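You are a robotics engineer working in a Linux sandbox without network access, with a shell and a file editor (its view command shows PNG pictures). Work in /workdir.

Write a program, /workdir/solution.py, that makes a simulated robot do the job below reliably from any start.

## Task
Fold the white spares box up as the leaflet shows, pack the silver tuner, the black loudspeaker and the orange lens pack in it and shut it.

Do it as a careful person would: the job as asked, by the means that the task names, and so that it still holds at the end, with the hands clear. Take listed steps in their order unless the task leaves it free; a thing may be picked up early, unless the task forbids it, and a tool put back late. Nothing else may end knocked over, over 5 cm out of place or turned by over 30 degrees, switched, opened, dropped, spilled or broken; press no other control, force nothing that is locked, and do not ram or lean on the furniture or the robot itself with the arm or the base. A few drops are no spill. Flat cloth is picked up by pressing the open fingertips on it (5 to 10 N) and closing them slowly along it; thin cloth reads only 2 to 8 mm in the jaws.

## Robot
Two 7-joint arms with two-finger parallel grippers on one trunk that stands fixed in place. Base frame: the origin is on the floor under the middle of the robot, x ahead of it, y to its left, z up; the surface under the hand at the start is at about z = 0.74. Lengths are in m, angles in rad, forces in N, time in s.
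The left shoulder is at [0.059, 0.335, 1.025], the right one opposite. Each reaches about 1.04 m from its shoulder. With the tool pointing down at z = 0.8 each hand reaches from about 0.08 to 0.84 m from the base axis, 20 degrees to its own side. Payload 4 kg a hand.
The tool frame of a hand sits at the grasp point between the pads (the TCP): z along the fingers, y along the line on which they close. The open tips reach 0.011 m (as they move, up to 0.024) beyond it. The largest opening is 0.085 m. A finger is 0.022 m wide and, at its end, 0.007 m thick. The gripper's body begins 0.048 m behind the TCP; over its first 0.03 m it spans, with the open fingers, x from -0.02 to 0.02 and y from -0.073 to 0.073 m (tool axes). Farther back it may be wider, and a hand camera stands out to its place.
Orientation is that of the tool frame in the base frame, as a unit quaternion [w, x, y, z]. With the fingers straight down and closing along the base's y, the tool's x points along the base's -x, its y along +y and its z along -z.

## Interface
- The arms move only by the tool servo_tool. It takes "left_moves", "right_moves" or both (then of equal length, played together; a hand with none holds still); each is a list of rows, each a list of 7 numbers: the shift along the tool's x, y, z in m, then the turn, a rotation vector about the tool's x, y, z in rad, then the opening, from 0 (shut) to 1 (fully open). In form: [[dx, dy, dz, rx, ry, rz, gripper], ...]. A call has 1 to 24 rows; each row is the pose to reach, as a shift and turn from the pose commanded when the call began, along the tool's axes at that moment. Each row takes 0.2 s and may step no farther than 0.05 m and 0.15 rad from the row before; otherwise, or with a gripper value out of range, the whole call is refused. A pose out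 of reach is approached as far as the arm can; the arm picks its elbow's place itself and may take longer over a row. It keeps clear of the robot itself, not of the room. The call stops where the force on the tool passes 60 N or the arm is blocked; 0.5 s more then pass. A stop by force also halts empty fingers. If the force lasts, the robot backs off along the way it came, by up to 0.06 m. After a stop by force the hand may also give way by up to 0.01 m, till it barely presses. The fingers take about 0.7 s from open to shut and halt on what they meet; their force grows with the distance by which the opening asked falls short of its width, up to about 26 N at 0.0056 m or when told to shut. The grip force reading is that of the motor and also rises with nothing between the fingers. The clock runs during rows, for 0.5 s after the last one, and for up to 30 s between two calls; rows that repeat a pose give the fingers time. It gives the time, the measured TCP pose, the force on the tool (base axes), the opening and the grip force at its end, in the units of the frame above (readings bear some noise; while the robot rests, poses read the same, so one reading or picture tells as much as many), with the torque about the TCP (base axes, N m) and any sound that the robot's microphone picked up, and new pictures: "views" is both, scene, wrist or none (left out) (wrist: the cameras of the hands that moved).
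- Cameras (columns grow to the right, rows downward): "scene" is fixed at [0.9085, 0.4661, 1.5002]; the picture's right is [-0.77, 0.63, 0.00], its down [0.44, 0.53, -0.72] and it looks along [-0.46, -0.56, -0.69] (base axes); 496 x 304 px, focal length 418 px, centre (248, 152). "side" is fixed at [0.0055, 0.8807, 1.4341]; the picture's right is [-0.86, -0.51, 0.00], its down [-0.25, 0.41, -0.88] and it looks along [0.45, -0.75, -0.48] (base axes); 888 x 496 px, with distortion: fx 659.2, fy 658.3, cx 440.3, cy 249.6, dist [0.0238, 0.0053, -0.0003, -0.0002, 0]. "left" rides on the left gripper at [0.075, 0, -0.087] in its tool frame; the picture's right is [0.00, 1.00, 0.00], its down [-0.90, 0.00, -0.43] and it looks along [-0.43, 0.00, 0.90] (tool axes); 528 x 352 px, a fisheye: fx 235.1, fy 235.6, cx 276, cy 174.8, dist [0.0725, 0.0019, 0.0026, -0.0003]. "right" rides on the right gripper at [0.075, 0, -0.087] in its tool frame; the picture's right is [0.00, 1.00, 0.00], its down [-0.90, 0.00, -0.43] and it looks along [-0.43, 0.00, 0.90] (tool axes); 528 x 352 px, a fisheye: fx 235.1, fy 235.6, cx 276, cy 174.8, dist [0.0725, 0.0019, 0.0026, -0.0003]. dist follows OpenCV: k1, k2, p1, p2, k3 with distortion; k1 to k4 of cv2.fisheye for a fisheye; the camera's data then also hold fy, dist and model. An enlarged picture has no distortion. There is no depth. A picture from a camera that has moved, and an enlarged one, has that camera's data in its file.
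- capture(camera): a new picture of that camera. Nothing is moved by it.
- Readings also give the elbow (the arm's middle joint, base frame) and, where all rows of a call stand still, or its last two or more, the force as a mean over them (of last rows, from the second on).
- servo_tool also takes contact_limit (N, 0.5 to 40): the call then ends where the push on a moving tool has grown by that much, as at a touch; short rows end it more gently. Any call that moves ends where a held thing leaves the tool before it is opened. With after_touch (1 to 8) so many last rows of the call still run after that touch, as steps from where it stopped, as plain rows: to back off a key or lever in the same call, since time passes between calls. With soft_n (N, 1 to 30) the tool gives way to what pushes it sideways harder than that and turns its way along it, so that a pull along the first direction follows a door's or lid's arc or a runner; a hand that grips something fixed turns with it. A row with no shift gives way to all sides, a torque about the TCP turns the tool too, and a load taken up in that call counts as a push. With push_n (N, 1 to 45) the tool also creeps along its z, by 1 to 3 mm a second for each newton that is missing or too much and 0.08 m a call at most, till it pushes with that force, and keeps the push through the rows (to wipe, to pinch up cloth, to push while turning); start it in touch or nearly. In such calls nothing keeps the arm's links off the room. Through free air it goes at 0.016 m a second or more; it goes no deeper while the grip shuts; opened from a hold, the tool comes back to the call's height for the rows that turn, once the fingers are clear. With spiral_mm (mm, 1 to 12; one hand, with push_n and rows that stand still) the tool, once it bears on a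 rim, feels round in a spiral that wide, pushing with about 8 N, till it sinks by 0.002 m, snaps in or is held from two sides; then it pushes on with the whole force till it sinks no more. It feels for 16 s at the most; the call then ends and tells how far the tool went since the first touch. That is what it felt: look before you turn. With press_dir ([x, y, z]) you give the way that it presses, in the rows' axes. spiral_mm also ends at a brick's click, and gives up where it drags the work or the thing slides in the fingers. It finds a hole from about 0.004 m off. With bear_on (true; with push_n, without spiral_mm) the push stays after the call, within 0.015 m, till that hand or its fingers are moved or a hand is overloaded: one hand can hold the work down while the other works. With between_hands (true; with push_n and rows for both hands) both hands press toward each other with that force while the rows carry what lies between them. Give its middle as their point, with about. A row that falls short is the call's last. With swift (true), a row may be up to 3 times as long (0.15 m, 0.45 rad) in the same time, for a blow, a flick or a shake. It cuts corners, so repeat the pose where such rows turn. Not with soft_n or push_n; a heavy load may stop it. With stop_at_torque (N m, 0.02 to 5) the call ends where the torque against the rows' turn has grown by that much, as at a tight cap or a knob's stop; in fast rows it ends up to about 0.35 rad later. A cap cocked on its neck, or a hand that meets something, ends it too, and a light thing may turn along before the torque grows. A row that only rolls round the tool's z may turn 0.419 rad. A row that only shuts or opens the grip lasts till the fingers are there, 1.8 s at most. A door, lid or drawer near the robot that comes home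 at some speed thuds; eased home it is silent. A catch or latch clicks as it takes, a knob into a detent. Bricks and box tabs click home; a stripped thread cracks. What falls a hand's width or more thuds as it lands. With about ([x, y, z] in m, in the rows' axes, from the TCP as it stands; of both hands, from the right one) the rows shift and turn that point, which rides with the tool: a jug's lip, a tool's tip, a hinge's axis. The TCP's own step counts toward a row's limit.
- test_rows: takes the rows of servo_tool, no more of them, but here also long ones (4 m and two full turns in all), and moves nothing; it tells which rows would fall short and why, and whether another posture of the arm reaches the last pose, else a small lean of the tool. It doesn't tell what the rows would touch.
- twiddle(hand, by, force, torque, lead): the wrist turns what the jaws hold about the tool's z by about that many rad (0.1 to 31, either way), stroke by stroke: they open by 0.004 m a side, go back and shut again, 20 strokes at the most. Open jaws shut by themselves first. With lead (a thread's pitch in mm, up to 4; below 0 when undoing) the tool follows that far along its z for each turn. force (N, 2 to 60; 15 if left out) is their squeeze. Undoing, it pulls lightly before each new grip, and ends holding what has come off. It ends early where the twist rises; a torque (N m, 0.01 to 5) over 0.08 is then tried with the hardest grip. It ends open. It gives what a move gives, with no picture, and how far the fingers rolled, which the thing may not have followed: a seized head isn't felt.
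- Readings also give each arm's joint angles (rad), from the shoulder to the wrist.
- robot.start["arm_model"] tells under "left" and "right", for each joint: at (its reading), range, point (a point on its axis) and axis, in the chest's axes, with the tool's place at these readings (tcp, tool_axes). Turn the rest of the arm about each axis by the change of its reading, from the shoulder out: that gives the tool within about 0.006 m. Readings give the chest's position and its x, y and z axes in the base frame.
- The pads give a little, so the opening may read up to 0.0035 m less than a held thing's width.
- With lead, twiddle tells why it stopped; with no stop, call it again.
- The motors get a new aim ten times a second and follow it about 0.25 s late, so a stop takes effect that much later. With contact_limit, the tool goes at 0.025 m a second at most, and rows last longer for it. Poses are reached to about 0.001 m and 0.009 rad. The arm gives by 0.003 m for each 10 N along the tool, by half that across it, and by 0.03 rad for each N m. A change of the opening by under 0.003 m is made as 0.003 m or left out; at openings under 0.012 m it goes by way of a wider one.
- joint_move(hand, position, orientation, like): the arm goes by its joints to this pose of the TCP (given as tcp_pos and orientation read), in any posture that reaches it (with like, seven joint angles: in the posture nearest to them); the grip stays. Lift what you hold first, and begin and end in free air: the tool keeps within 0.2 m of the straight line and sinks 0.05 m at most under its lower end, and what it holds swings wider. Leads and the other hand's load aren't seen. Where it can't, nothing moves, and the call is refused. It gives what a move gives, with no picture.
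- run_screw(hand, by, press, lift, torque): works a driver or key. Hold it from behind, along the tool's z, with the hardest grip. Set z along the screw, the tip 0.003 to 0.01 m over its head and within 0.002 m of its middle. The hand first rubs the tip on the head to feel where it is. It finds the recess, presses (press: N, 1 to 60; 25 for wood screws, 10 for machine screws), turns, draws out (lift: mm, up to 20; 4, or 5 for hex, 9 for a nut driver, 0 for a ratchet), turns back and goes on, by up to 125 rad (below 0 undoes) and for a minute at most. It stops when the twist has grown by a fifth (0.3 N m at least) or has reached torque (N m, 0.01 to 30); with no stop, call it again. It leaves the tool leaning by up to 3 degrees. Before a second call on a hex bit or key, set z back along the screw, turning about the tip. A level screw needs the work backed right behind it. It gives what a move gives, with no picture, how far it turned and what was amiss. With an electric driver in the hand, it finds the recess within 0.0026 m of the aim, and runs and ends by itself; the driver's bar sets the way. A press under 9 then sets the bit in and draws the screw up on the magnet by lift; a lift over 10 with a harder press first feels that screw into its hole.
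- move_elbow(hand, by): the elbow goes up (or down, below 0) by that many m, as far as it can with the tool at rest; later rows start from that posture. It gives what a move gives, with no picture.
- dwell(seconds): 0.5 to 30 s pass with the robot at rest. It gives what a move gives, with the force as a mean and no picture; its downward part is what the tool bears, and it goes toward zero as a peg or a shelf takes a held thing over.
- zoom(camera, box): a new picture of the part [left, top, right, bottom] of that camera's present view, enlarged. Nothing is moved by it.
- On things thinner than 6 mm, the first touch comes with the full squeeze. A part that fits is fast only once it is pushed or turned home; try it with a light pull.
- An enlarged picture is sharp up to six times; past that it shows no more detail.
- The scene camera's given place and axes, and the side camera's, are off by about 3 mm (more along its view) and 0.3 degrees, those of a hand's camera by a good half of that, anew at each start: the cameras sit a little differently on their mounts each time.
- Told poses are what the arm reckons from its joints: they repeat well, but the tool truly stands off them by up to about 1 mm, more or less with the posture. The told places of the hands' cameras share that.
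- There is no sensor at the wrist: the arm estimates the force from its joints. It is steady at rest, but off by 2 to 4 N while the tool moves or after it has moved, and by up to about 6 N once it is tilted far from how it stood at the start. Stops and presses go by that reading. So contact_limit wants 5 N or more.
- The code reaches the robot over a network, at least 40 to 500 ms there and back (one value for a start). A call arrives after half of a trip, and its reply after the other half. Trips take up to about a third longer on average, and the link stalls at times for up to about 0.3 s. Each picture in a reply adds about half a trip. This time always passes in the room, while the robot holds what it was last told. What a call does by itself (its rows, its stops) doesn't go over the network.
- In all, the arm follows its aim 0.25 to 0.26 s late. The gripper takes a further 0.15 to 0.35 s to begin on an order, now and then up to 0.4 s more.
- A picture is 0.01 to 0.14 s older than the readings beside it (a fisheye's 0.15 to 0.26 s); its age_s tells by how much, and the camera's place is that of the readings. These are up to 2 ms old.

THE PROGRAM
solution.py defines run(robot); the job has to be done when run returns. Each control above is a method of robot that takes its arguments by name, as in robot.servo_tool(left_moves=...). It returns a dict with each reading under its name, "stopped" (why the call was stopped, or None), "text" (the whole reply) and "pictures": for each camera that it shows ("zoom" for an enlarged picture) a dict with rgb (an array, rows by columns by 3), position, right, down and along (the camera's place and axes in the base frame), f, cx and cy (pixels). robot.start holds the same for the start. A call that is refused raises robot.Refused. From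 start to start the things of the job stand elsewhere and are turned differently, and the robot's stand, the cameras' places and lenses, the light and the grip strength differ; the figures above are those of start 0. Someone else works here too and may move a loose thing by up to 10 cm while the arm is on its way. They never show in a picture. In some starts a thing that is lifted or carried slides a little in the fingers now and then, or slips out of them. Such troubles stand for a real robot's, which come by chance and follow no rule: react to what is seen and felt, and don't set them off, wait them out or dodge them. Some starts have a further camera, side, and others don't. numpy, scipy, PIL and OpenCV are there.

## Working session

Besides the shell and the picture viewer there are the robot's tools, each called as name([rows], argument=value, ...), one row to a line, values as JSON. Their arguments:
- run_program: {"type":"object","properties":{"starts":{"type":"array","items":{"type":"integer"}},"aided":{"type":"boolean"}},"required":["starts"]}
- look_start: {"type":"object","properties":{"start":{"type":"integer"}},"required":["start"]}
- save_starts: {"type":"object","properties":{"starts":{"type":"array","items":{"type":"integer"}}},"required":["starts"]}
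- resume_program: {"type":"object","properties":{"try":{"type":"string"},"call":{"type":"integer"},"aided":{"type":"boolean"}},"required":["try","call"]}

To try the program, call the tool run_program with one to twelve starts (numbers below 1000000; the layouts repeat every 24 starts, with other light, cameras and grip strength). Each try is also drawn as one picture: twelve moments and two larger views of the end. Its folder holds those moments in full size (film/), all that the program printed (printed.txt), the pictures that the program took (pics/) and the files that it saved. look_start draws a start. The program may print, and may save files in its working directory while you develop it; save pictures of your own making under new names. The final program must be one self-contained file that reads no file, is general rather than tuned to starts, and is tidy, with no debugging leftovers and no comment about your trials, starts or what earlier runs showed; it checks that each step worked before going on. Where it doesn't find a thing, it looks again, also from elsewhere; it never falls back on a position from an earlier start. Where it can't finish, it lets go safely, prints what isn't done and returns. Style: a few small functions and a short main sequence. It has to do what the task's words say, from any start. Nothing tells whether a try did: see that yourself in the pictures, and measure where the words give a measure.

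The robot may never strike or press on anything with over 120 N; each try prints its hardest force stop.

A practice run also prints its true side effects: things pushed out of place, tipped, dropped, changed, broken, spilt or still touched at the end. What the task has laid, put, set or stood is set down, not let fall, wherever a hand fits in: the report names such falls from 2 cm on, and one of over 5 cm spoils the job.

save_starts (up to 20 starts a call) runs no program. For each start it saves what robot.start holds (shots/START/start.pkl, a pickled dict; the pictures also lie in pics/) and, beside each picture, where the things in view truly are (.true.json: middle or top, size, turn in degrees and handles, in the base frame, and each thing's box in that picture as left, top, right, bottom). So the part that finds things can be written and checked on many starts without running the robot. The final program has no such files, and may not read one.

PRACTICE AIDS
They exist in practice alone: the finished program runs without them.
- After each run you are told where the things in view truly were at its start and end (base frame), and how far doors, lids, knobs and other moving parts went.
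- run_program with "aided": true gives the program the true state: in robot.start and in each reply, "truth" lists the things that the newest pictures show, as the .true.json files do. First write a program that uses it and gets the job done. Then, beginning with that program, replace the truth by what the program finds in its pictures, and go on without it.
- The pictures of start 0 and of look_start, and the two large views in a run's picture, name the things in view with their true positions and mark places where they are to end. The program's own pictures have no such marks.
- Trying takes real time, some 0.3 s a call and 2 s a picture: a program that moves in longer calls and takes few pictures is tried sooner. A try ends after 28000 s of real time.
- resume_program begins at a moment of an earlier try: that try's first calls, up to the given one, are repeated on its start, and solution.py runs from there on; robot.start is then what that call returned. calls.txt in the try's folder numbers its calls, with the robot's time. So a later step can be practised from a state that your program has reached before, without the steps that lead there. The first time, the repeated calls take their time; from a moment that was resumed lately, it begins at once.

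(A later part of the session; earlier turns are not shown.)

```bash
cd /workdir; cat src/p4_steps.py; cat src/p5_main.py
```

```text
# ---------------------------------------------------------------- moving the box

def between(start, goal, share):
    return Place(start.x + (goal.x - start.x) * share, start.y + (goal.y - start.y) * share,
                 start.yaw + wrap(goal.yaw - start.yaw) * share)


def slide_blank(cell, goal):
    """Slides the flat blank over the table, with a corner of each open fingertip resting in one of its slots."""
    def pose(share, height):
        return opened(between(cell.place, goal, share).touch([0, -76.3, height], stance(-90, 40, 90)), OPEN)

    cell.move(right=cell.over("right", pose(0, 60)))
    cell.confirm("right")
    cell.move(right=[pose(0, 6)])
    cell.seek("right", pose(0, 6))
    cell.move(step=15, right=[pose(0, -9)] * 2)
    cell.move(step=15, right=[pose(share, -9) for share in (0.25, 0.5, 0.75, 1, 1)])
    cell.move(right=[shifted(cell.aim["right"], (pose(1, 0)[:3] - cell.tip("right")) * [1, 1, 0])])
    cell.box.update(x=goal.x, y=goal.y, yaw=goal.yaw)


def slide_tray(cell, goal):
    """Slides the tray over the table by its front wall."""
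    def pose(share, opening, height=25):
        return between(cell.place, goal, share).pose([0, -78.5, height], stance(0), opening)

    cell.move(left=cell.over("left", pose(0, 35, 75)))
    cell.confirm("right")
    cell.move(left=[pose(0, 35), pose(0, 0), pose(0, 0), pose(0, 0)])
    try:
        cell.move(step=20, carrying=True, left=[pose(share, 0) for share in (0.5, 1, 1)])
    finally:
        cell.move(left=[opened(cell.aim["left"], 35)] * 3)
    cell.box.update(x=goal.x, y=goal.y, yaw=goal.yaw)


def work_place(cell):
    """Where the box stands square to the robot, with room for the arms between it, the things and the wall."""
    x = cell.edge + (160 if cell.edge < 420 else 100)
    if len(cell.packed) == len(THINGS):
        return Place(x, max(cell.box["y"], cell.end + 720), 180)
    y, room, breadth = (-135, 265, 230) if cell.flat() else (-20, 170, 200)
    for thing in cell.things.values():
        if abs(thing["x"] - x) < breadth:
            y = min(y, thing["y"] - room * np.sqrt(1 - ((thing["x"] - x) / breadth) ** 2))
    return Place(x, y, 180)


# ---------------------------------------------------------------- folding

OFF_MIDDLE = -15  # the left hand works the front here, which leaves room for the right one beside it


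def fold(cell, name, to, stay=0):
    """The right hand folds a flat panel up and on past the angle at which it is to stand, while the left holds."""
    _, crease, bearing, outline = PANELS[name]
    out = unit(bearing)
    length = max(np.subtract(outline, crease) @ out[:2])
    middle = np.array([crease[0], crease[1] or {"side": 10, "wing": 210}[name.split()[1]], 0.0])
    upright = stance(-270 if name == "flap" else -180)
    leaning = stance(upright[0], 20 * (name != "flap"), 90)

    def at(radius, height, held=upright):
        return cell.place.touch(middle + out * radius + UP * height, held, -out - UP)

    def arc(angle, radius, held=upright):
        return at(radius * cos(angle) + HALF_CARD * sin(angle), radius * sin(angle) + HALF_CARD * (1 - cos(angle)), held)

    cell.move(right=cell.over("right", at(length + 15, 5)))
    middle += out * crack(cell, at, length, turn(UP, cell.box["yaw"]) @ out)
    radius = length - 10
    cell.move(step=12, right=[at(length + 5, 2), at(length - 5, 3), at(length - 9, 9), at(length - 16, 16)]
              + [arc(angle, radius) for angle in (50, 70)]
              + [arc(angle, radius, leaning) for angle in np.linspace(90, to, 6)])
    cell.seek("right", arc(to, radius, leaning))
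    if stay:
        cell.wait(stay)
    cell.move(right=[arc(angle, radius, leaning) for angle in np.linspace(to, 85, 4)[1:]] + [at(10, 70, leaning)])


def crack(cell, at, length, out):
    """Presses on the edge of a flat panel and lifts it by friction, so that a finger then fits under it.

    Gives how much farther out than expected the edge was met; no edge is met where the panel is already up.
    """
    for force in (18, 21, 24):
        cell.move(right=[at(length + 15, 5), at(length + 15, -1), at(length + 6, -1)])
        pose = at(length - 12, -1)
        for _ in range(5):
            cell.move(step=8, right=[pose])
            offset = (cell.tip("right") - at(length, 0)[:3]) @ out
            lacking, height = force - cell.force("right") @ out, cell.tip("right")[2]
            if offset < -10:
                return 0
            if lacking < 1.5 and height < 0.6:
                break
            pose = shifted(pose, -out * np.clip(0.8 * lacking, 0, 8) - UP * max(0, height + 0.3))
        radius = length - cell.give("right") @ out
        cell.move(step=12, right=[at(offset + radius * cos(angle), radius * sin(angle)) for angle in (15, 35, 55)])
        lifted = np.linalg.norm(cell.give("right")) > 2.5
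        cell.move(step=20, right=[at(offset + length * 0.7 + 8, length * 0.7 + 5), at(offset + length + 8, 8)])
        if lifted:
            return offset
    raise Trouble("an edge could not be lifted")


def sweep_ear(cell, hand, name, held, to=166):
    """Shut fingertips sweep an ear round its upright crease."""
    x, y = SIGN[name.split()[0]], 1 if "back" in name else -1
    finger = np.vstack([TIP_CORNERS, TIP_CORNERS * [0.64, 2.1, 1] - UP * 15]) @ tool_axes(held).T
    way = []
    for angle in [-75, -40, *np.linspace(0, to, 10)]:
        along, push = np.array([-x * sin(angle), y * cos(angle), 0]), np.array([-x * cos(angle), -y * sin(angle), 0])
        lead = np.exp(finger @ push / 2)
        point = np.array([x * 89, y * 78.3, 0]) + along * 42 - push * HALF_CARD - lead @ finger / lead.sum()
        way.append(cell.place.pose([*point[:2], 9 - finger[:4, 2].min()], held))
    cell.move(**{hand: cell.over(hand, way[0])})
    cell.move(step=20, **{hand: way[1:] + way[-1:]})
    cell.move(**{hand: way[-2:-6:-1] + [raised(way[-5], 80)]})


def hold(cell, hand, spot, held):
    cell.move(**{hand: cell.over(hand, cell.place.touch([*spot, 75], held))})
    cell.confirm("right")
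    cell.press(hand, spot, held)


def hold_base(cell, hand):
    hold(cell, hand, *(((0, -20), stance(0, 35, -90)) if hand == "left" else ((OFF_MIDDLE, 40), stance(-270, 15, 90))))


def raise_sides(cell, names):
    hold_base(cell, "left")
    for name in names:
        fold(cell, name, 163)


def turn_back_ears(cell, names):
    hold_base(cell, "left")
    for name in names:
        sweep_ear(cell, "right", name, stance(-180, 8, 90))


def turn_front_ears(cell, names):
    hold_base(cell, "right")
    for name in names:
        sweep_ear(cell, "left", name, stance(0, 8, -90))


def astride(cell, y, z, lean, opening, inset=0):
    """The left hand, leaning to the front, with the tip of its inner pad at (y, z)."""
    across = np.array([0, cos(lean), sin(lean)])
    return cell.place.pose([OFF_MIDDLE, y, z] - across * (opening / 2 + inset), stance(180, lean, -90), opening)


def raise_front(cell):
    """The left hand lifts the free edge by friction, then gets under it and raises the front wall."""
    def edge(y, z):
        return cell.place.touch([OFF_MIDDLE, y, z], stance(270), unit(90) - UP)

    if cell.box["front wall"] < 25:
        cell.move(left=cell.over("left", edge(-194, 15)))
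        cell.move(step=8, left=[edge(-192, 6), edge(-190, -1.5), edge(-173.5, -2), edge(-173.5, -2)])
        cell.move(step=6, left=[edge(*point) for point in ((-172.5, 14), (-168, 26), (-160, 36), (-153, 39))])
        cell.move(left=[edge(-175, 25), edge(-195, 25), astride(cell, -192, 25, 35, 0, 5), astride(cell, -192, 10, 35, 0, 5)])
    else:
        cell.move(left=cell.over("left", astride(cell, -160, 10, 35, 0, 5)))
    cell.move(step=10, left=[astride(cell, y, z, 35, opening, 5) for y, z, opening in (
        (-160, 10, 0), (-152, 24, 0), (-141, 46, 0), (-118, 64, 30), (-94, 72, 52), (-68, 76, 52), (-50, 74, 52))])


def roll_front(cell, _):
    """The left hand rolls the inner wall over the ears and holds it there while the right one presses its tabs home."""
    def on_fold(height):
        return cell.place.touch([69, -77, height], stance(-270, 30, 0))

    def beside():
        return cell.place.pose([95, 10, 90], stance(-270, 12, 0))

    hold_base(cell, "right")
    raise_front(cell)
    for y, z, lean in ((-48, 60, 35), (-48, 48, 33), (-51, 37, 25), (-57, 28, 14), (-54, 19, 6), (-50, 11, 2), (-49, 4, 0),
                       (-54, 6, 0), (-60, 8, -2), (-64, 10, -3), (-68, 12, -4), (-73, 11, -5)):
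        opening = (y + 83.2 + max(lean / 20, -0.6 * lean)) / cos(lean)
        cell.move(step=5, left=[astride(cell, y, z, lean, opening)] * 2)
    try:
        cell.move(left=[astride(cell, -77, 9, -5, 8)] * 3)
        cell.release()
        cell.move(right=[raised(cell.aim["right"], 80), beside(), on_fold(75), on_fold(58)])
        for depth in (45, 38, 31, 24, 17):
            cell.move(step=4, right=[on_fold(depth)] * 2)
            if cell.force("right")[2] > 34:
                break
    finally:
        cell.move(left=[cell.place.pose([OFF_MIDDLE, -78, 12], stance(180), OPEN)] * 5)
        cell.move(right=[raised(cell.measured("right"), 80), beside()])


# ---------------------------------------------------------------- the lid

def behind(cell, point, normal, lean):
    """The right hand's shut fingertips, leaning to the right, against a face of the lid or the back wall."""
    return cell.place.touch(point, stance(-180, lean, 90), normal)


def raise_back(cell, _, tilt=45):
    """The left hand tips the tray by its front wall, and the right one folds the back wall up from below."""
    pivot = np.array([0, -83.0, 0])

    def pinch(angle, opening=0, height=20):
        return cell.place.pose(pivot + turn(unit(0), angle) @ [0, 4.5, height], stance(0, angle, -90), opening)

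    def wall(angle, lean, gap=0):
        point = on_panel("back wall", [0, 109.5, -HALF_CARD - gap], {"back wall": angle})
        return behind(cell, pivot + turn(unit(0), tilt) @ (point - pivot), turn(unit(0), angle + tilt) @ UP, lean)

    cell.move(left=cell.over("left", pinch(0, 35, 75)))
    cell.confirm("right")
    cell.move(left=[pinch(0, 35), pinch(0), pinch(0), pinch(0)], right=[cell.place.pose([0, 350, 110], stance(-180, 15, 90))])
    try:
        if cell.width("left") < 5:
            raise Trouble("the front wall was missed")
        cell.move(carrying=True, left=[pinch(angle) for angle in np.linspace(0, tilt, 9)[1:]])
        cell.move(carrying=True, right=[cell.place.pose([0, 190, 110], stance(-180, 50, 90)), wall(0, 72, 22)])
        way = [wall(angle, 72 - 0.65 * angle) for angle in (0, 15, 30, 45, 60, 75, 93)]
        cell.move(step=12, carrying=True, right=way + way[-1:])
        cell.move(right=way[-2:2:-1] + [wall(45, 40, 60)])
    finally:
        cell.move(right=[cell.place.pose([0, 350, 200], stance(-180, 14, 90))])
        cell.move(left=[pinch(angle) for angle in np.linspace(tilt, 0, 9)] + [pinch(0), pinch(0, 30), pinch(0, 30), pinch(0, 30)])


def press_front(cell):
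    """Presses the front wall's rolled top down, so that its tabs sit fully home."""
    rim = cell.place.pose([0, -77, 52], stance(0))
    cell.move(left=cell.over("left", raised(rim, 60)))
    cell.move(step=4, left=[shifted(rim, -UP * 13)] * 2)


def fold_lid_panels(cell, names):
    """The left hand pins the lid to the table, and the right one folds its wings and its flap."""
    held = stance(0, 35, -90)

    def on_lid(angle):
        return cell.place.touch([0, 81.5 + 113.5 * cos(angle), 113.5 * sin(angle) + 3], held)

    cell.confirm("right")
    cell.move(left=cell.over("left", on_lid(cell.box["back wall"] + 25), 120), right=[cell.place.pose([0, 340, 200], stance(-180, 10, 90))])
    cell.move(step=15, left=[on_lid(angle) for angle in np.linspace(cell.box["back wall"], 1, 4)])
    cell.press("left", (0, 195), held)
    try:
        for name in names:
            fold(cell, name, *((102, 0) if name == "flap" else (171, 4)))
    finally:
        cell.release()
        cell.move(right=[raised(cell.measured("right"), 90), cell.place.pose([0, 350, 150], stance(-180, 10, 90))])
        cell.move(step=15, left=[on_lid(angle) for angle in (0, 10, 20, 30, 45, 60)])


# ---------------------------------------------------------------- packing and shutting

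def grip_on(cell, name):
    """The left hand's pose on a thing: upright and across it, or, far off, leaning about the line of the jaws."""
    thing, (length, width, _) = cell.things[name], THINGS[name][0]
    spot = np.array([thing["x"], thing["y"], 4.0])
    pose = WORLD.pose(spot, stance(wrap(thing["yaw"], 180)), width)
    if cell.reaches("left", pose):
        return pose
    away = np.degrees(np.arctan2(*(spot - SHOULDER["left"])[1::-1]))
    camera = away + wrap(thing["yaw"] - away, 90)
    for lean in range(5, 55):
        pose = WORLD.pose(spot + UP * 10 * sin(lean), stance(camera, lean, camera + 180),
                          width if abs(wrap(camera - thing["yaw"], 180)) < 45 else length)
        if cell.reaches("left", raised(pose, 45)):
            return pose
    raise Unfinished(f"the {name} lies out of reach")


def pick_up(cell, name):
    """Grips the thing after a last look at it; gives the pose that holds it."""
    cell.move(left=cell.over("left", opened(raised(grip_on(cell, name), 75), OPEN)))
    seen = cell.fit_thing(cell.photo("left"), name, cell.things[name])
    if not seen:
        raise Trouble(f"the {name} is no longer there")
    cell.things[name] = seen
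    grip = grip_on(cell, name)
    wide = opened(grip, grip[6] + 28)
    cell.move(left=[raised(wide, 75), raised(wide, 32)])
    cell.move(step=8, gently=True, left=[wide])
    if cell.tip("left")[2] > grip[2] + 5:
        raise Trouble(f"a finger came down on the {name}")
    cell.move(left=[opened(grip, grip[6] - 9)] * 4)
    if not -6 < cell.width("left") - grip[6] < 14:
        cell.move(left=[wide] * 3)
        raise Trouble(f"the {name} is not in the jaws")
    return opened(grip, grip[6] - 9)


def lower(cell, goal):
    """Takes the thing in the left hand over the rim's height to the goal and lowers it till it bears."""
    cell.move(step=25, carrying=True, left=cell.over("left", raised(goal, 70), 70))
    cell.confirm("right")
    cell.move(step=8, carrying=True, gently=True, left=[goal])
    if cell.tip("left")[2] > goal[2] + 26:
        raise Trouble("something is in the way")


def carry(cell, name):
    """Puts the thing into the box or, if it lies far off, down in front of the box."""
    grip = pick_up(cell, name)
    fetching = grip[4:6].any()
    if fetching:
        goal = np.array([*cell.place.world([0, -155, grip[2] - 1]), *grip[3:]])
    else:
        goal = opened(cell.place.pose([*THINGS[name][1], 5], stance(180)), grip[6])
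    try:
        lower(cell, goal)
    except Trouble:
        if cell.width("left") > grip[6] + 3:
            cell.move(step=25, carrying=True, left=cell.over("left", raised(grip, 32), 70))
            cell.move(step=8, gently=True, left=[grip])
        raise
    if cell.width("left") < grip[6] + 3:
        raise Trouble(f"the {name} has slipped")
    if not fetching:
        cell.packed.add(name)
        del cell.things[name]


def shut(cell):
    """The right hand swings the lid over; the left one backs the tray, tucks the flap in and presses the lid down."""
    def lid(wall, angle, along, lean, gap=0):
        point = on_panel("lid", [0, 130.5 + along, -HALF_CARD - gap], {"back wall": wall, "lid": angle})
        return behind(cell, point, turn(unit(0), wall + angle) @ UP, lean)

    def front(y, z, lean=12):
        held = stance(270, lean, -90)
        return cell.place.pose([0, y, z] + tool_axes(held)[:, 0] * 11, held)

    cell.move(left=cell.over("left", front(-112, 70, 25)))
    cell.confirm("right")
    cell.move(left=[front(-108, 25, 25)], right=cell.over("right", cell.place.pose([0, 335, 45], stance(-180, 25, 90)), 150))
    cell.move(left=[front(-84, 25, 25)], right=[cell.place.pose([0, 290, 40], stance(-180, 45, 90)), lid(24, 0, 145, 58, 18)])
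    cell.move(step=20, right=[lid(35, 0, 145, 58), lid(45, 0, 140, 60), lid(55, 0, 130, 62), lid(60, 0, 80, 62), lid(65, 0, 45, 58)])
    cell.move(step=10, right=[lid(78, 0, 40, 52), lid(89, 0, 40, 45), lid(89, 15, 40, 45), lid(89, 30, 42, 40),
                              lid(89, 45, 45, 30), lid(89, 58, 48, 30), lid(89, 72, 50, 30)])
    cell.seek("right", lid(90, 73, 50, 30), 15)
    cell.move(left=[front(-125, 25, 25), front(-125, 56)])
    cell.move(step=8, left=[front(-67, 56)] * 2)
    cell.move(step=4, right=[lid(90, 85, 50, 30)] * 2)
    cell.seek("right", lid(90, 83, 50, 30), 22, 4)
    cell.move(left=[front(-95, 58), front(-95, 100), front(-50, 100), front(-50, 85)])
    cell.move(step=8, gently=True, left=[front(-50, 51)])


# ---------------------------------------------------------------- the job

def attempt(cell, action, *arguments):
    """Does the action, and takes the hands off the box whether or not it went through."""
    try:
        action(cell, *arguments)
    except Trouble as trouble:
        print(f"{action.__name__}: {trouble}")
    cell.let_go()


def off(cell, place, distance, angle):
    """Whether the box is farther than that from the place."""
    return apart(cell.box, vars(place)) > distance or abs(wrap(cell.box["yaw"] - place.yaw)) > angle


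def square_up(cell):
    """Slides the box to where both hands reach all of it."""
    cell.home = work_place(cell)
    for _ in range(5):
        if not off(cell, cell.home, 12, 3):
            return
        attempt(cell, slide_blank if cell.flat() else slide_tray, cell.home)
        cell.inspect()
    raise Unfinished("the box would not slide to where both hands reach it")


def keep_square(cell):
    if off(cell, cell.home, 45, 12):
        square_up(cell)


def ensure(cell, action, goals, also=None):
    """Repeats the action till the panels stand as they should.

    goals: {panel: (least angle, usual angle)}; also: usual angles of other panels that the action moves.
    """
    pending = list(goals)
    for _ in range(5):
        keep_square(cell)
        attempt(cell, action, pending)
        cell.inspect({**{name: usual for name, (_, usual) in goals.items()}, **(also or {})})
        pending = [name for name, (least, _) in goals.items() if cell.box[name] < least]
        if not pending:
            return
    raise Unfinished("the box's " + " and ".join(pending) + " would not fold")


def both(panel, value):
    return {f"{side} {panel}": value for side in SIGN}


def find_all(cell):
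    cell.survey()
    attempt(cell, Cell.calibrate)
    cell.inspect()
    square_up(cell)


def fold_tray(cell):
    ensure(cell, raise_sides, both("side", (78, 87)), {**both("front ear", -35), **both("back ear", -35)})
    ensure(cell, turn_back_ears, both("back ear", (25, 85)), both("side", 86))
    ensure(cell, turn_front_ears, both("front ear", (25, 85)), both("side", 85))
    ensure(cell, roll_front, {"front wall": (78, 90)}, {"wall top": 88, "inner wall": 90})
    cell.box.update({"front wall": 90, "wall top": 88, "inner wall": 90, **both("side", 89), **both("front ear", 90)})


def fold_lid(cell):
    square_up(cell)
    ensure(cell, raise_back, {"back wall": (15, 26)})
    attempt(cell, press_front)
    ensure(cell, fold_lid_panels, {**both("wing", (89, 98)), "flap": (35, 52)}, {"back wall": 24})


def pack(cell):
    """Packs the things, the nearest first."""
    def distance(name):
        return apart(cell.things[name], dict(zip("xy", SHOULDER["left"])))

    for _ in range(10):
        loose = [name for name in THINGS if name not in cell.packed]
        if not loose:
            return
        cell.move(right=[cell.place.pose([0, 330, 200], stance(-180, 10, 90))])
        cell.search(loose)
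        found = [name for name in loose if name in cell.things]
        if not found:
            break
        attempt(cell, carry, min(found, key=distance))
        cell.inspect()
        keep_square(cell)
    raise Unfinished("not packed: " + ", ".join(loose))


def close(cell):
    square_up(cell)
    for _ in range(5):
        keep_square(cell)
        attempt(cell, shut)
        cell.inspect({"back wall": 88, "lid": 92, "flap": 88})
        if cell.box["back wall"] + cell.box["lid"] > 175:
            return
    raise Unfinished("the lid would not stay down")


def run(robot):
    cell = Cell(robot)
    steps = [(find_all, "squaring up the blank"), (fold_tray, "folding the tray"), (fold_lid, "folding the lid"),
             (pack, "packing"), (close, "shutting the box")]
    try:
        while steps:
            steps[0][0](cell)
            steps.pop(0)
        print("The box is folded, packed and shut.")
    except (Trouble, Unfinished, robot.Refused) as problem:
        print(f"Stopped: {problem}. Not done: " + ", ".join(words for _, words in steps))
        with contextlib.suppress(Trouble, robot.Refused):
            cell.let_go()
```

```bash
cd /workdir; cat src/dev.py; cat src/e.py; cat tools/build.sh tools/lg.sh tools/sm.sh tools/off.py tools/t10.py tools/t4.py tools/ed.py; ls runs | tail -20
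```

```text
# ---- dev overlay
import sys as _sys, time as _time
_LOG = open("log.txt", "w")
def log(*a, both=False):
    print(*a, file=_LOG); _LOG.flush()
    if both: print(*a)
class Spy:
    def __init__(s, robot):
        s._r = robot; s.start = robot.start; s.Refused = robot.Refused; s.n = 0; s.T = {}; s.fresh = set(); s.note(robot.start); s.time = robot.start.get("time", 0)
    def note(s, r):
        s.fresh = set(); s.time = r.get("time", getattr(s, "time", 0))
        for t in r.get("truth") or []:
            n = t["name"].replace("white spares box", "").strip() or "box"
            n = n.replace("right ", "near ").replace("left ", "far ").replace("lid wing", "wing").replace("lid flap", "flap")
            s.T[n] = t; s.fresh.add(n)
    def __getattr__(s, name):
        def f(**k):
            r = getattr(s._r, name)(**k); s.n += 1; s.note(r)
            if name == "servo_tool":
                for l in r["text"].split("\n"):
                    if l.strip() and not l.startswith(("stops so", "time", "left_", "right_", "chest", "left joints", "right joints")): log("   >", l[:200])
            return r
        return f
def _short(n): return "".join(w[0] for w in n.split()).upper()
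def _true_place(spy):
    A, B = [], []
    for n, p in {"box": (0, 0), "near side": (86.5, 0), "far side": (-86.5, 0), "front wall": (0, -81.5), "back wall": (0, 81.5)}.items():
        if n in spy.fresh and (n == "box" or "pivot" in spy.T[n]):
            A.append(p); B.append(np.array(spy.T[n].get("pivot", spy.T[n]["centre"])[:2]) * 1000)
    if len(A) < 3: return None
    A, B = np.array(A, float), np.array(B); a, b = A - A.mean(0), B - B.mean(0)
    yaw = np.degrees(np.arctan2((a[:, 0] * b[:, 1] - a[:, 1] * b[:, 0]).sum(), (a * b).sum()))
    return Place(*(B.mean(0) - turn(UP, yaw)[:2, :2] @ A.mean(0)), yaw % 360)
_said = {}
def show(cell, tag):
    spy = cell.robot; out = f"[{spy.n}] {spy.time:.0f}s {tag}: "
    pl = cell.place if "x" in cell.box else WORLD
    for h in HANDS:
        out += f"{h[0].upper()}{np.round(pl.local(cell.tip(h))).astype(int).tolist()}F{np.round(cell.force(h) @ turn(UP, pl.yaw)).astype(int).tolist()}w{cell.width(h):.0f}" + (f"g{cell.reading[h + '_grip_force']:.0f} " if cell.width(h) > 2 and cell.reading[h + '_grip_force'] > 3 else " ")
    ey = cell.reading["right_elbow"][1] * 1000
    if ey < -585: out += f"ELBOW{ey:.0f} "
    for h in HANDS:
        if cell.reading[h + "_joint angles"][1] < 0.03: out += f"J2{h[0]}{cell.reading[h + '_joint angles'][1]:.2f} "
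    if "box" in spy.fresh:
        b = spy.T["box"]; out += f"box{np.round(pl.local(np.array(b['centre']) * 1000 - TABLE)).astype(int).tolist()}y{wrap(b['yaw'] - pl.yaw):.0f}t{b['tilt']} "
    for n, t in spy.T.items():
        if "now" in t and n in spy.fresh and abs(t["now"] - _said.get(n, 0)) > 1.5:
            _said[n] = t["now"]; out += f"{_short(n)}={t['now']:.0f} "
    log(out.replace(", ", ","))
def _wrap(cls, name, after):
    old = getattr(cls, name)
    def f(self, *a, **k):
        fr = _sys._getframe(1); tag = f"{fr.f_code.co_name}:{fr.f_lineno}"
        try: r = old(self, *a, **k)
        except Exception as e:
            show(self, tag + " EXC " + str(e)[:60]); raise
        after(self, tag, r, *a, **k); return r
    setattr(cls, name, f)
_wrap(Arms, "move", lambda c, tag, r, *a, **k: show(c, tag))
_wrap(Arms, "wait", lambda c, tag, r, *a, **k: show(c, tag))
_k = [0]
def _after_fit(c, tag, r, photo, guesses, steps):
    s, q = r; spy = c.robot; tp = _true_place(spy)
    out = f"[{spy.n}] FIT {tag} q{q:.2f} at {s['x']:.1f},{s['y']:.1f},{s['yaw']:.1f} "
    if tp: out += f"err {s['x'] - tp.x:.1f},{s['y'] - tp.y:.1f},{wrap(s['yaw'] - tp.yaw):.1f} "
    if "z" in steps: out += f"z{s['z']:.1f} "
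    for n in steps:
        if n in PANELS: out += f"{_short(n)} {s[n]:.0f}" + (f"({spy.T[n]['now']:.0f}) " if n in spy.fresh else " ")
    log(out)
    eye = photo(*WHOLE_TABLE, 8).eye; G = np.vstack([on_ground(eye, f) for f in box_faces(s)])
    v = photo(G.min(0) - 45, G.max(0) + 45, 1.0); m = v.outline(box_faces(s)); rim = m > cv2.erode(m, np.ones((3, 3)))
    a = np.uint8(np.clip(v.rgb[..., ::-1], 0, 255)); b = np.uint8(127 + 127 * v.card())[..., None].repeat(3, 2); a[rim] = b[rim] = (0, 0, 255)
    cv2.imwrite(f"fit{spy.n:03d}.png", np.hstack([i.transpose(1, 0, 2)[::-1, ::-1] for i in (a, b)]))
_wrap(Cell, "fit_box", _after_fit)
def _after_thing(c, tag, s, photo, name, guess):
    t = c.robot.T.get(name); out = f"[{c.robot.n}] THING {name} guess {guess['x']:.0f},{guess['y']:.0f} "
    if s: out += f"at {s['x']:.0f},{s['y']:.0f},{s['yaw']:.0f} "
    if t: out += f"err {s['x'] - t['centre'][0] * 1000:.1f},{s['y'] - t['centre'][1] * 1000:.1f},{wrap(s['yaw'] - t['yaw'], 180):.0f}" if s else f"true {t['centre']}"
    log(out)
_wrap(Cell, "fit_thing", _after_thing)
_init = Cell.__init__
def _new_init(self, robot): _init(self, Spy(robot))
Cell.__init__ = _new_init
def from_truth(cell, edge):
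    """state for a resumed run"""
    cell.edge = edge; cell.end = -700; cell.robot.capture(camera="right"); spy = cell.robot; tp = _true_place(spy)
    cell.box.update(x=tp.x, y=tp.y, yaw=tp.yaw, **{n: spy.T[n]["now"] for n in PANELS if n in spy.T and "now" in spy.T[n]})
    for n in PANELS:
        if n not in spy.T and n != "base":
            twin = n.replace("near", "FAR").replace("far", "near").replace("FAR", "far")
            cell.box[n] = cell.box[twin] if twin in spy.T else 90 if cell.box["front wall"] > 80 else 0
    for h in HANDS:
        if cell.aim[h][6] < 3: cell.aim[h] = cell.measured(h, 0)
    cell.home = cell.place
    log("resumed", {k: round(v) for k, v in cell.box.items()})
import pickle as _pickle
def _photo(self, hand):
    picture = self.robot.capture(camera=hand)["pictures"][hand]
    balls, mounting = self.bulk(), tool_axes(self.measured(hand)[3:6]) @ self.mounting[hand]
    spy = self.robot; tp = _true_place(spy)
    _pickle.dump(dict(picture={k: v for k, v in picture.items()}, balls=balls, mounting=mounting, box=dict(self.box), things=dict(self.things), edge=self.edge, hand=hand, caller=_sys._getframe(1).f_code.co_name,
                      truth={n: spy.T[n] for n in spy.T}, fresh=set(spy.fresh), place=tp and (tp.x, tp.y, tp.yaw)), open(f"photo{spy.n:03d}.pkl", "wb"))
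    return lambda low, high, cell: View(picture, balls, low, high, cell, mounting, self.edge + 4)
Cell.photo = _photo
def test(cell, hand, way):
    rows = [cell.relative(hand, cell.unwound(hand, p), p[6]) for p in way]
    return cell.robot.test_rows(**{hand + "_moves": rows})["text"]
def run(robot):
    cell = Cell(robot); from_truth(cell, 300)
    def say(t):
        for h in HANDS: log(t, h, "elbow", np.round(np.array(cell.reading[h + "_elbow"]) * 1000 - TABLE), "wrist", np.round(cell.wrist(h, cell.measured(h)) + SHOULDER[h]), cell.reading[h + "_joint angles"])
    for held in (stance(-270, 15, 90), stance(-270, 25, 90), stance(-240, 15, 90), stance(-180, 15, 90), stance(-180, 25, 90)):
        cell.move(right=[cell.place.touch([-15, 40, 20], held)]); say(str(held))
        for cam, lean in ((0, 8), (0, 15), (180, 8)):
            log("   ", cam, lean, test(cell, "left", [cell.place.pose([135, -72, 85], stance(cam, lean, -90)), cell.place.pose([135, -72, 9], stance(cam, lean, -90)), cell.place.pose([67, -44, 9], stance(cam, lean, -90))])[:130])
#!/bin/bash
# build.sh [dev|e]
cd /workdir; F="src/p1_arms.py src/p2_sight.py src/p3_cell.py src/p4_steps.py src/p5_main.py"
case "$1" in dev) F="$F src/dev.py";; e) F="$F src/dev.py src/e.py";; esac
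cat $F > solution.py; python3 -c "import ast;ast.parse(open('solution.py').read())" && python3 -m pyflakes solution.py 2>/dev/null | head; wc -l solution.py
#!/bin/bash
# lg.sh [run-prefix] : newest run's log
d=$(ls -d /workdir/runs/$1* | tail -1); cat $d/log.txt | cut -c1-${2:-170}
#!/bin/bash
# sm.sh runprefix : exceptions, odd postures and worst fits of each start
for d in /workdir/runs/$1*; do echo "== $(basename $d) $(grep -oE 'ELBOW-[0-9]+' $d/log.txt | sort | tail -1) $(grep -oE 'J2[lr][-0-9.]+' $d/log.txt | sort | head -1) calls $(wc -l < $d/calls.txt)"
grep -E "FIT inspect.*\(|EXC|leant|thud|THING.*true" $d/log.txt | sed -E 's/FIT inspect:[0-9]+ //; s/at [-0-9.,]+ //; s/ L\[.*//' | cut -c1-${2:-100}; done
"""offline helpers: from off import *"""
import json, pickle, glob, sys, os
from PIL import Image
for f in ("p1_arms", "p2_sight", "p3_cell", "p4_steps", "p5_main"):
    exec(compile(open(f"/workdir/src/{f}.py").read(), f, "exec"))
def load_png(path):
    p = json.load(open(path[:-4] + ".json")); p["rgb"] = np.array(Image.open(path).convert("RGB")); return p
def photo_of(picture, balls=(), mounting=0, edge=0):
    return lambda low, high, cell: View(picture, balls, low, high, cell, mounting, edge + 4)
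def load(path):
    d = pickle.load(open(path, "rb")); c = Cell.__new__(Cell); c.box, c.things, c.edge, c.holder = d["box"], d["things"], d["edge"], None
    return d, c, photo_of(d["picture"], d["balls"], d["mounting"], d["edge"] or 0)
def tile(view, maps, faces=None):
    ims = [np.uint8(np.clip(view.rgb[..., ::-1], 0, 255)).copy()] + [np.uint8(127 + 127 * np.clip(m, -1, 1))[..., None].repeat(3, 2) for m in maps]
    if faces is not None:
        m = view.outline(faces); rim = m > cv2.erode(m, np.ones((3, 3)))
        for i in ims: i[rim] = (0, 0, 255)
    return np.hstack([i.transpose(1, 0, 2)[::-1, ::-1] for i in ims])
def sheet(tiles, cols=1, name="a"):
    h, w = max(t.shape[0] for t in tiles), max(t.shape[1] for t in tiles); rows = -(-len(tiles) // cols)
    W = np.zeros((rows * h, cols * w, 3), np.uint8)
    for i, t in enumerate(tiles): W[i // cols * h:i // cols * h + t.shape[0], i % cols * w:i % cols * w + t.shape[1]] = t
    cv2.imwrite(f"/workdir/view/{name}.png", W)
import sys; sys.path.insert(0, "/workdir/tools")
from off import *
T=[]
for p,name in [a.split(":") for a in sys.argv[1:]]:
    name=[n for n in THINGS if name in n][0]
    d,c,ph = load(f"/workdir/runs/{p}.pkl"); t=d["truth"][name]; g=dict(x=t["centre"][0]*1000,y=t["centre"][1]*1000,yaw=t["yaw"])
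    v = ph((g["x"]-100,g["y"]-100),(g["x"]+100,g["y"]+100),0.8); faces=lambda s: block_faces(s, THINGS[name][0])
    so=v.solid(); s,_=v.fit(so,faces,g,{"x":6,"y":6,"yaw":12}); body=v.outline(faces(s))>0
    print(p, round(v.agreement(so,faces(s)),2), round((v.coloured(name)[body]>0).mean(),2), np.median(v.rgb[body],0))
    T.append(tile(v,[so,v.coloured(name)],faces(s)))
sheet(T,2)
from off import *
T=[]
for n in range(24):
    st=pickle.load(open(f"/workdir/shots/{n}/start.pkl","rb"))
    class R: start=st
    c=Cell(R); balls=c.bulk(); views=[View(st["pictures"][h],balls,*WHOLE_TABLE,4) for h in HANDS]; c.edge=table_edge(views)
    tr=json.load(open(glob.glob(f"/workdir/shots/{n}/pics/*left.true.json")[0])); tr=tr if isinstance(tr,list) else tr.get("things",tr)
    tr={t["name"]:t for t in tr}
    ph=photo_of(st["pictures"]["left"],balls); out=f"{n} e{c.edge:.0f} "
    for name in THINGS:
        s=c.spot(ph,name); t=tr.get(name)
        if s and t:
            v=ph((s["x"]-100,s["y"]-100),(s["x"]+100,s["y"]+100),0.8); f=block_faces(s,THINGS[name][0])
            out+=f"| {s['x']-t['centre'][0]*1000:5.0f} {s['y']-t['centre'][1]*1000:5.0f} {wrap(s['yaw']-t['yaw'],180):4.0f} q{v.agreement(v.solid(),f):.2f} c{(v.coloured(name)[v.outline(f)>0]>0).mean():.2f} "
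        else: out+=f"| {'found' if s else 'none'} {'true' if t else 'unseen'} {t['centre'][:2] if t else ''} "
    print(out)
A, V, C, S, M, D = ["/workdir/src/" + n for n in ("p1_arms.py", "p2_sight.py", "p3_cell.py", "p4_steps.py", "p5_main.py", "dev.py")]
def sub(path, old, new):
    s = open(path).read(); assert s.count(old) == 1, (path, s.count(old), old); open(path, "w").write(s.replace(old, new))
def block(path, start, end, new):
    s = open(path).read(); i = s.index(start); j = s.index(end, i) if end else len(s); open(path, "w").write(s[:i] + new + s[j:])
090_start17
090_start19
090_start23
090_start6
091_start23
092_start10
092_start23
092_start5
092_start6
093_start6
094_start10
095_start10
095_start23
095_start5
095_start6
096_start6
097_start26
097_start27
097_start30
097_start36
```

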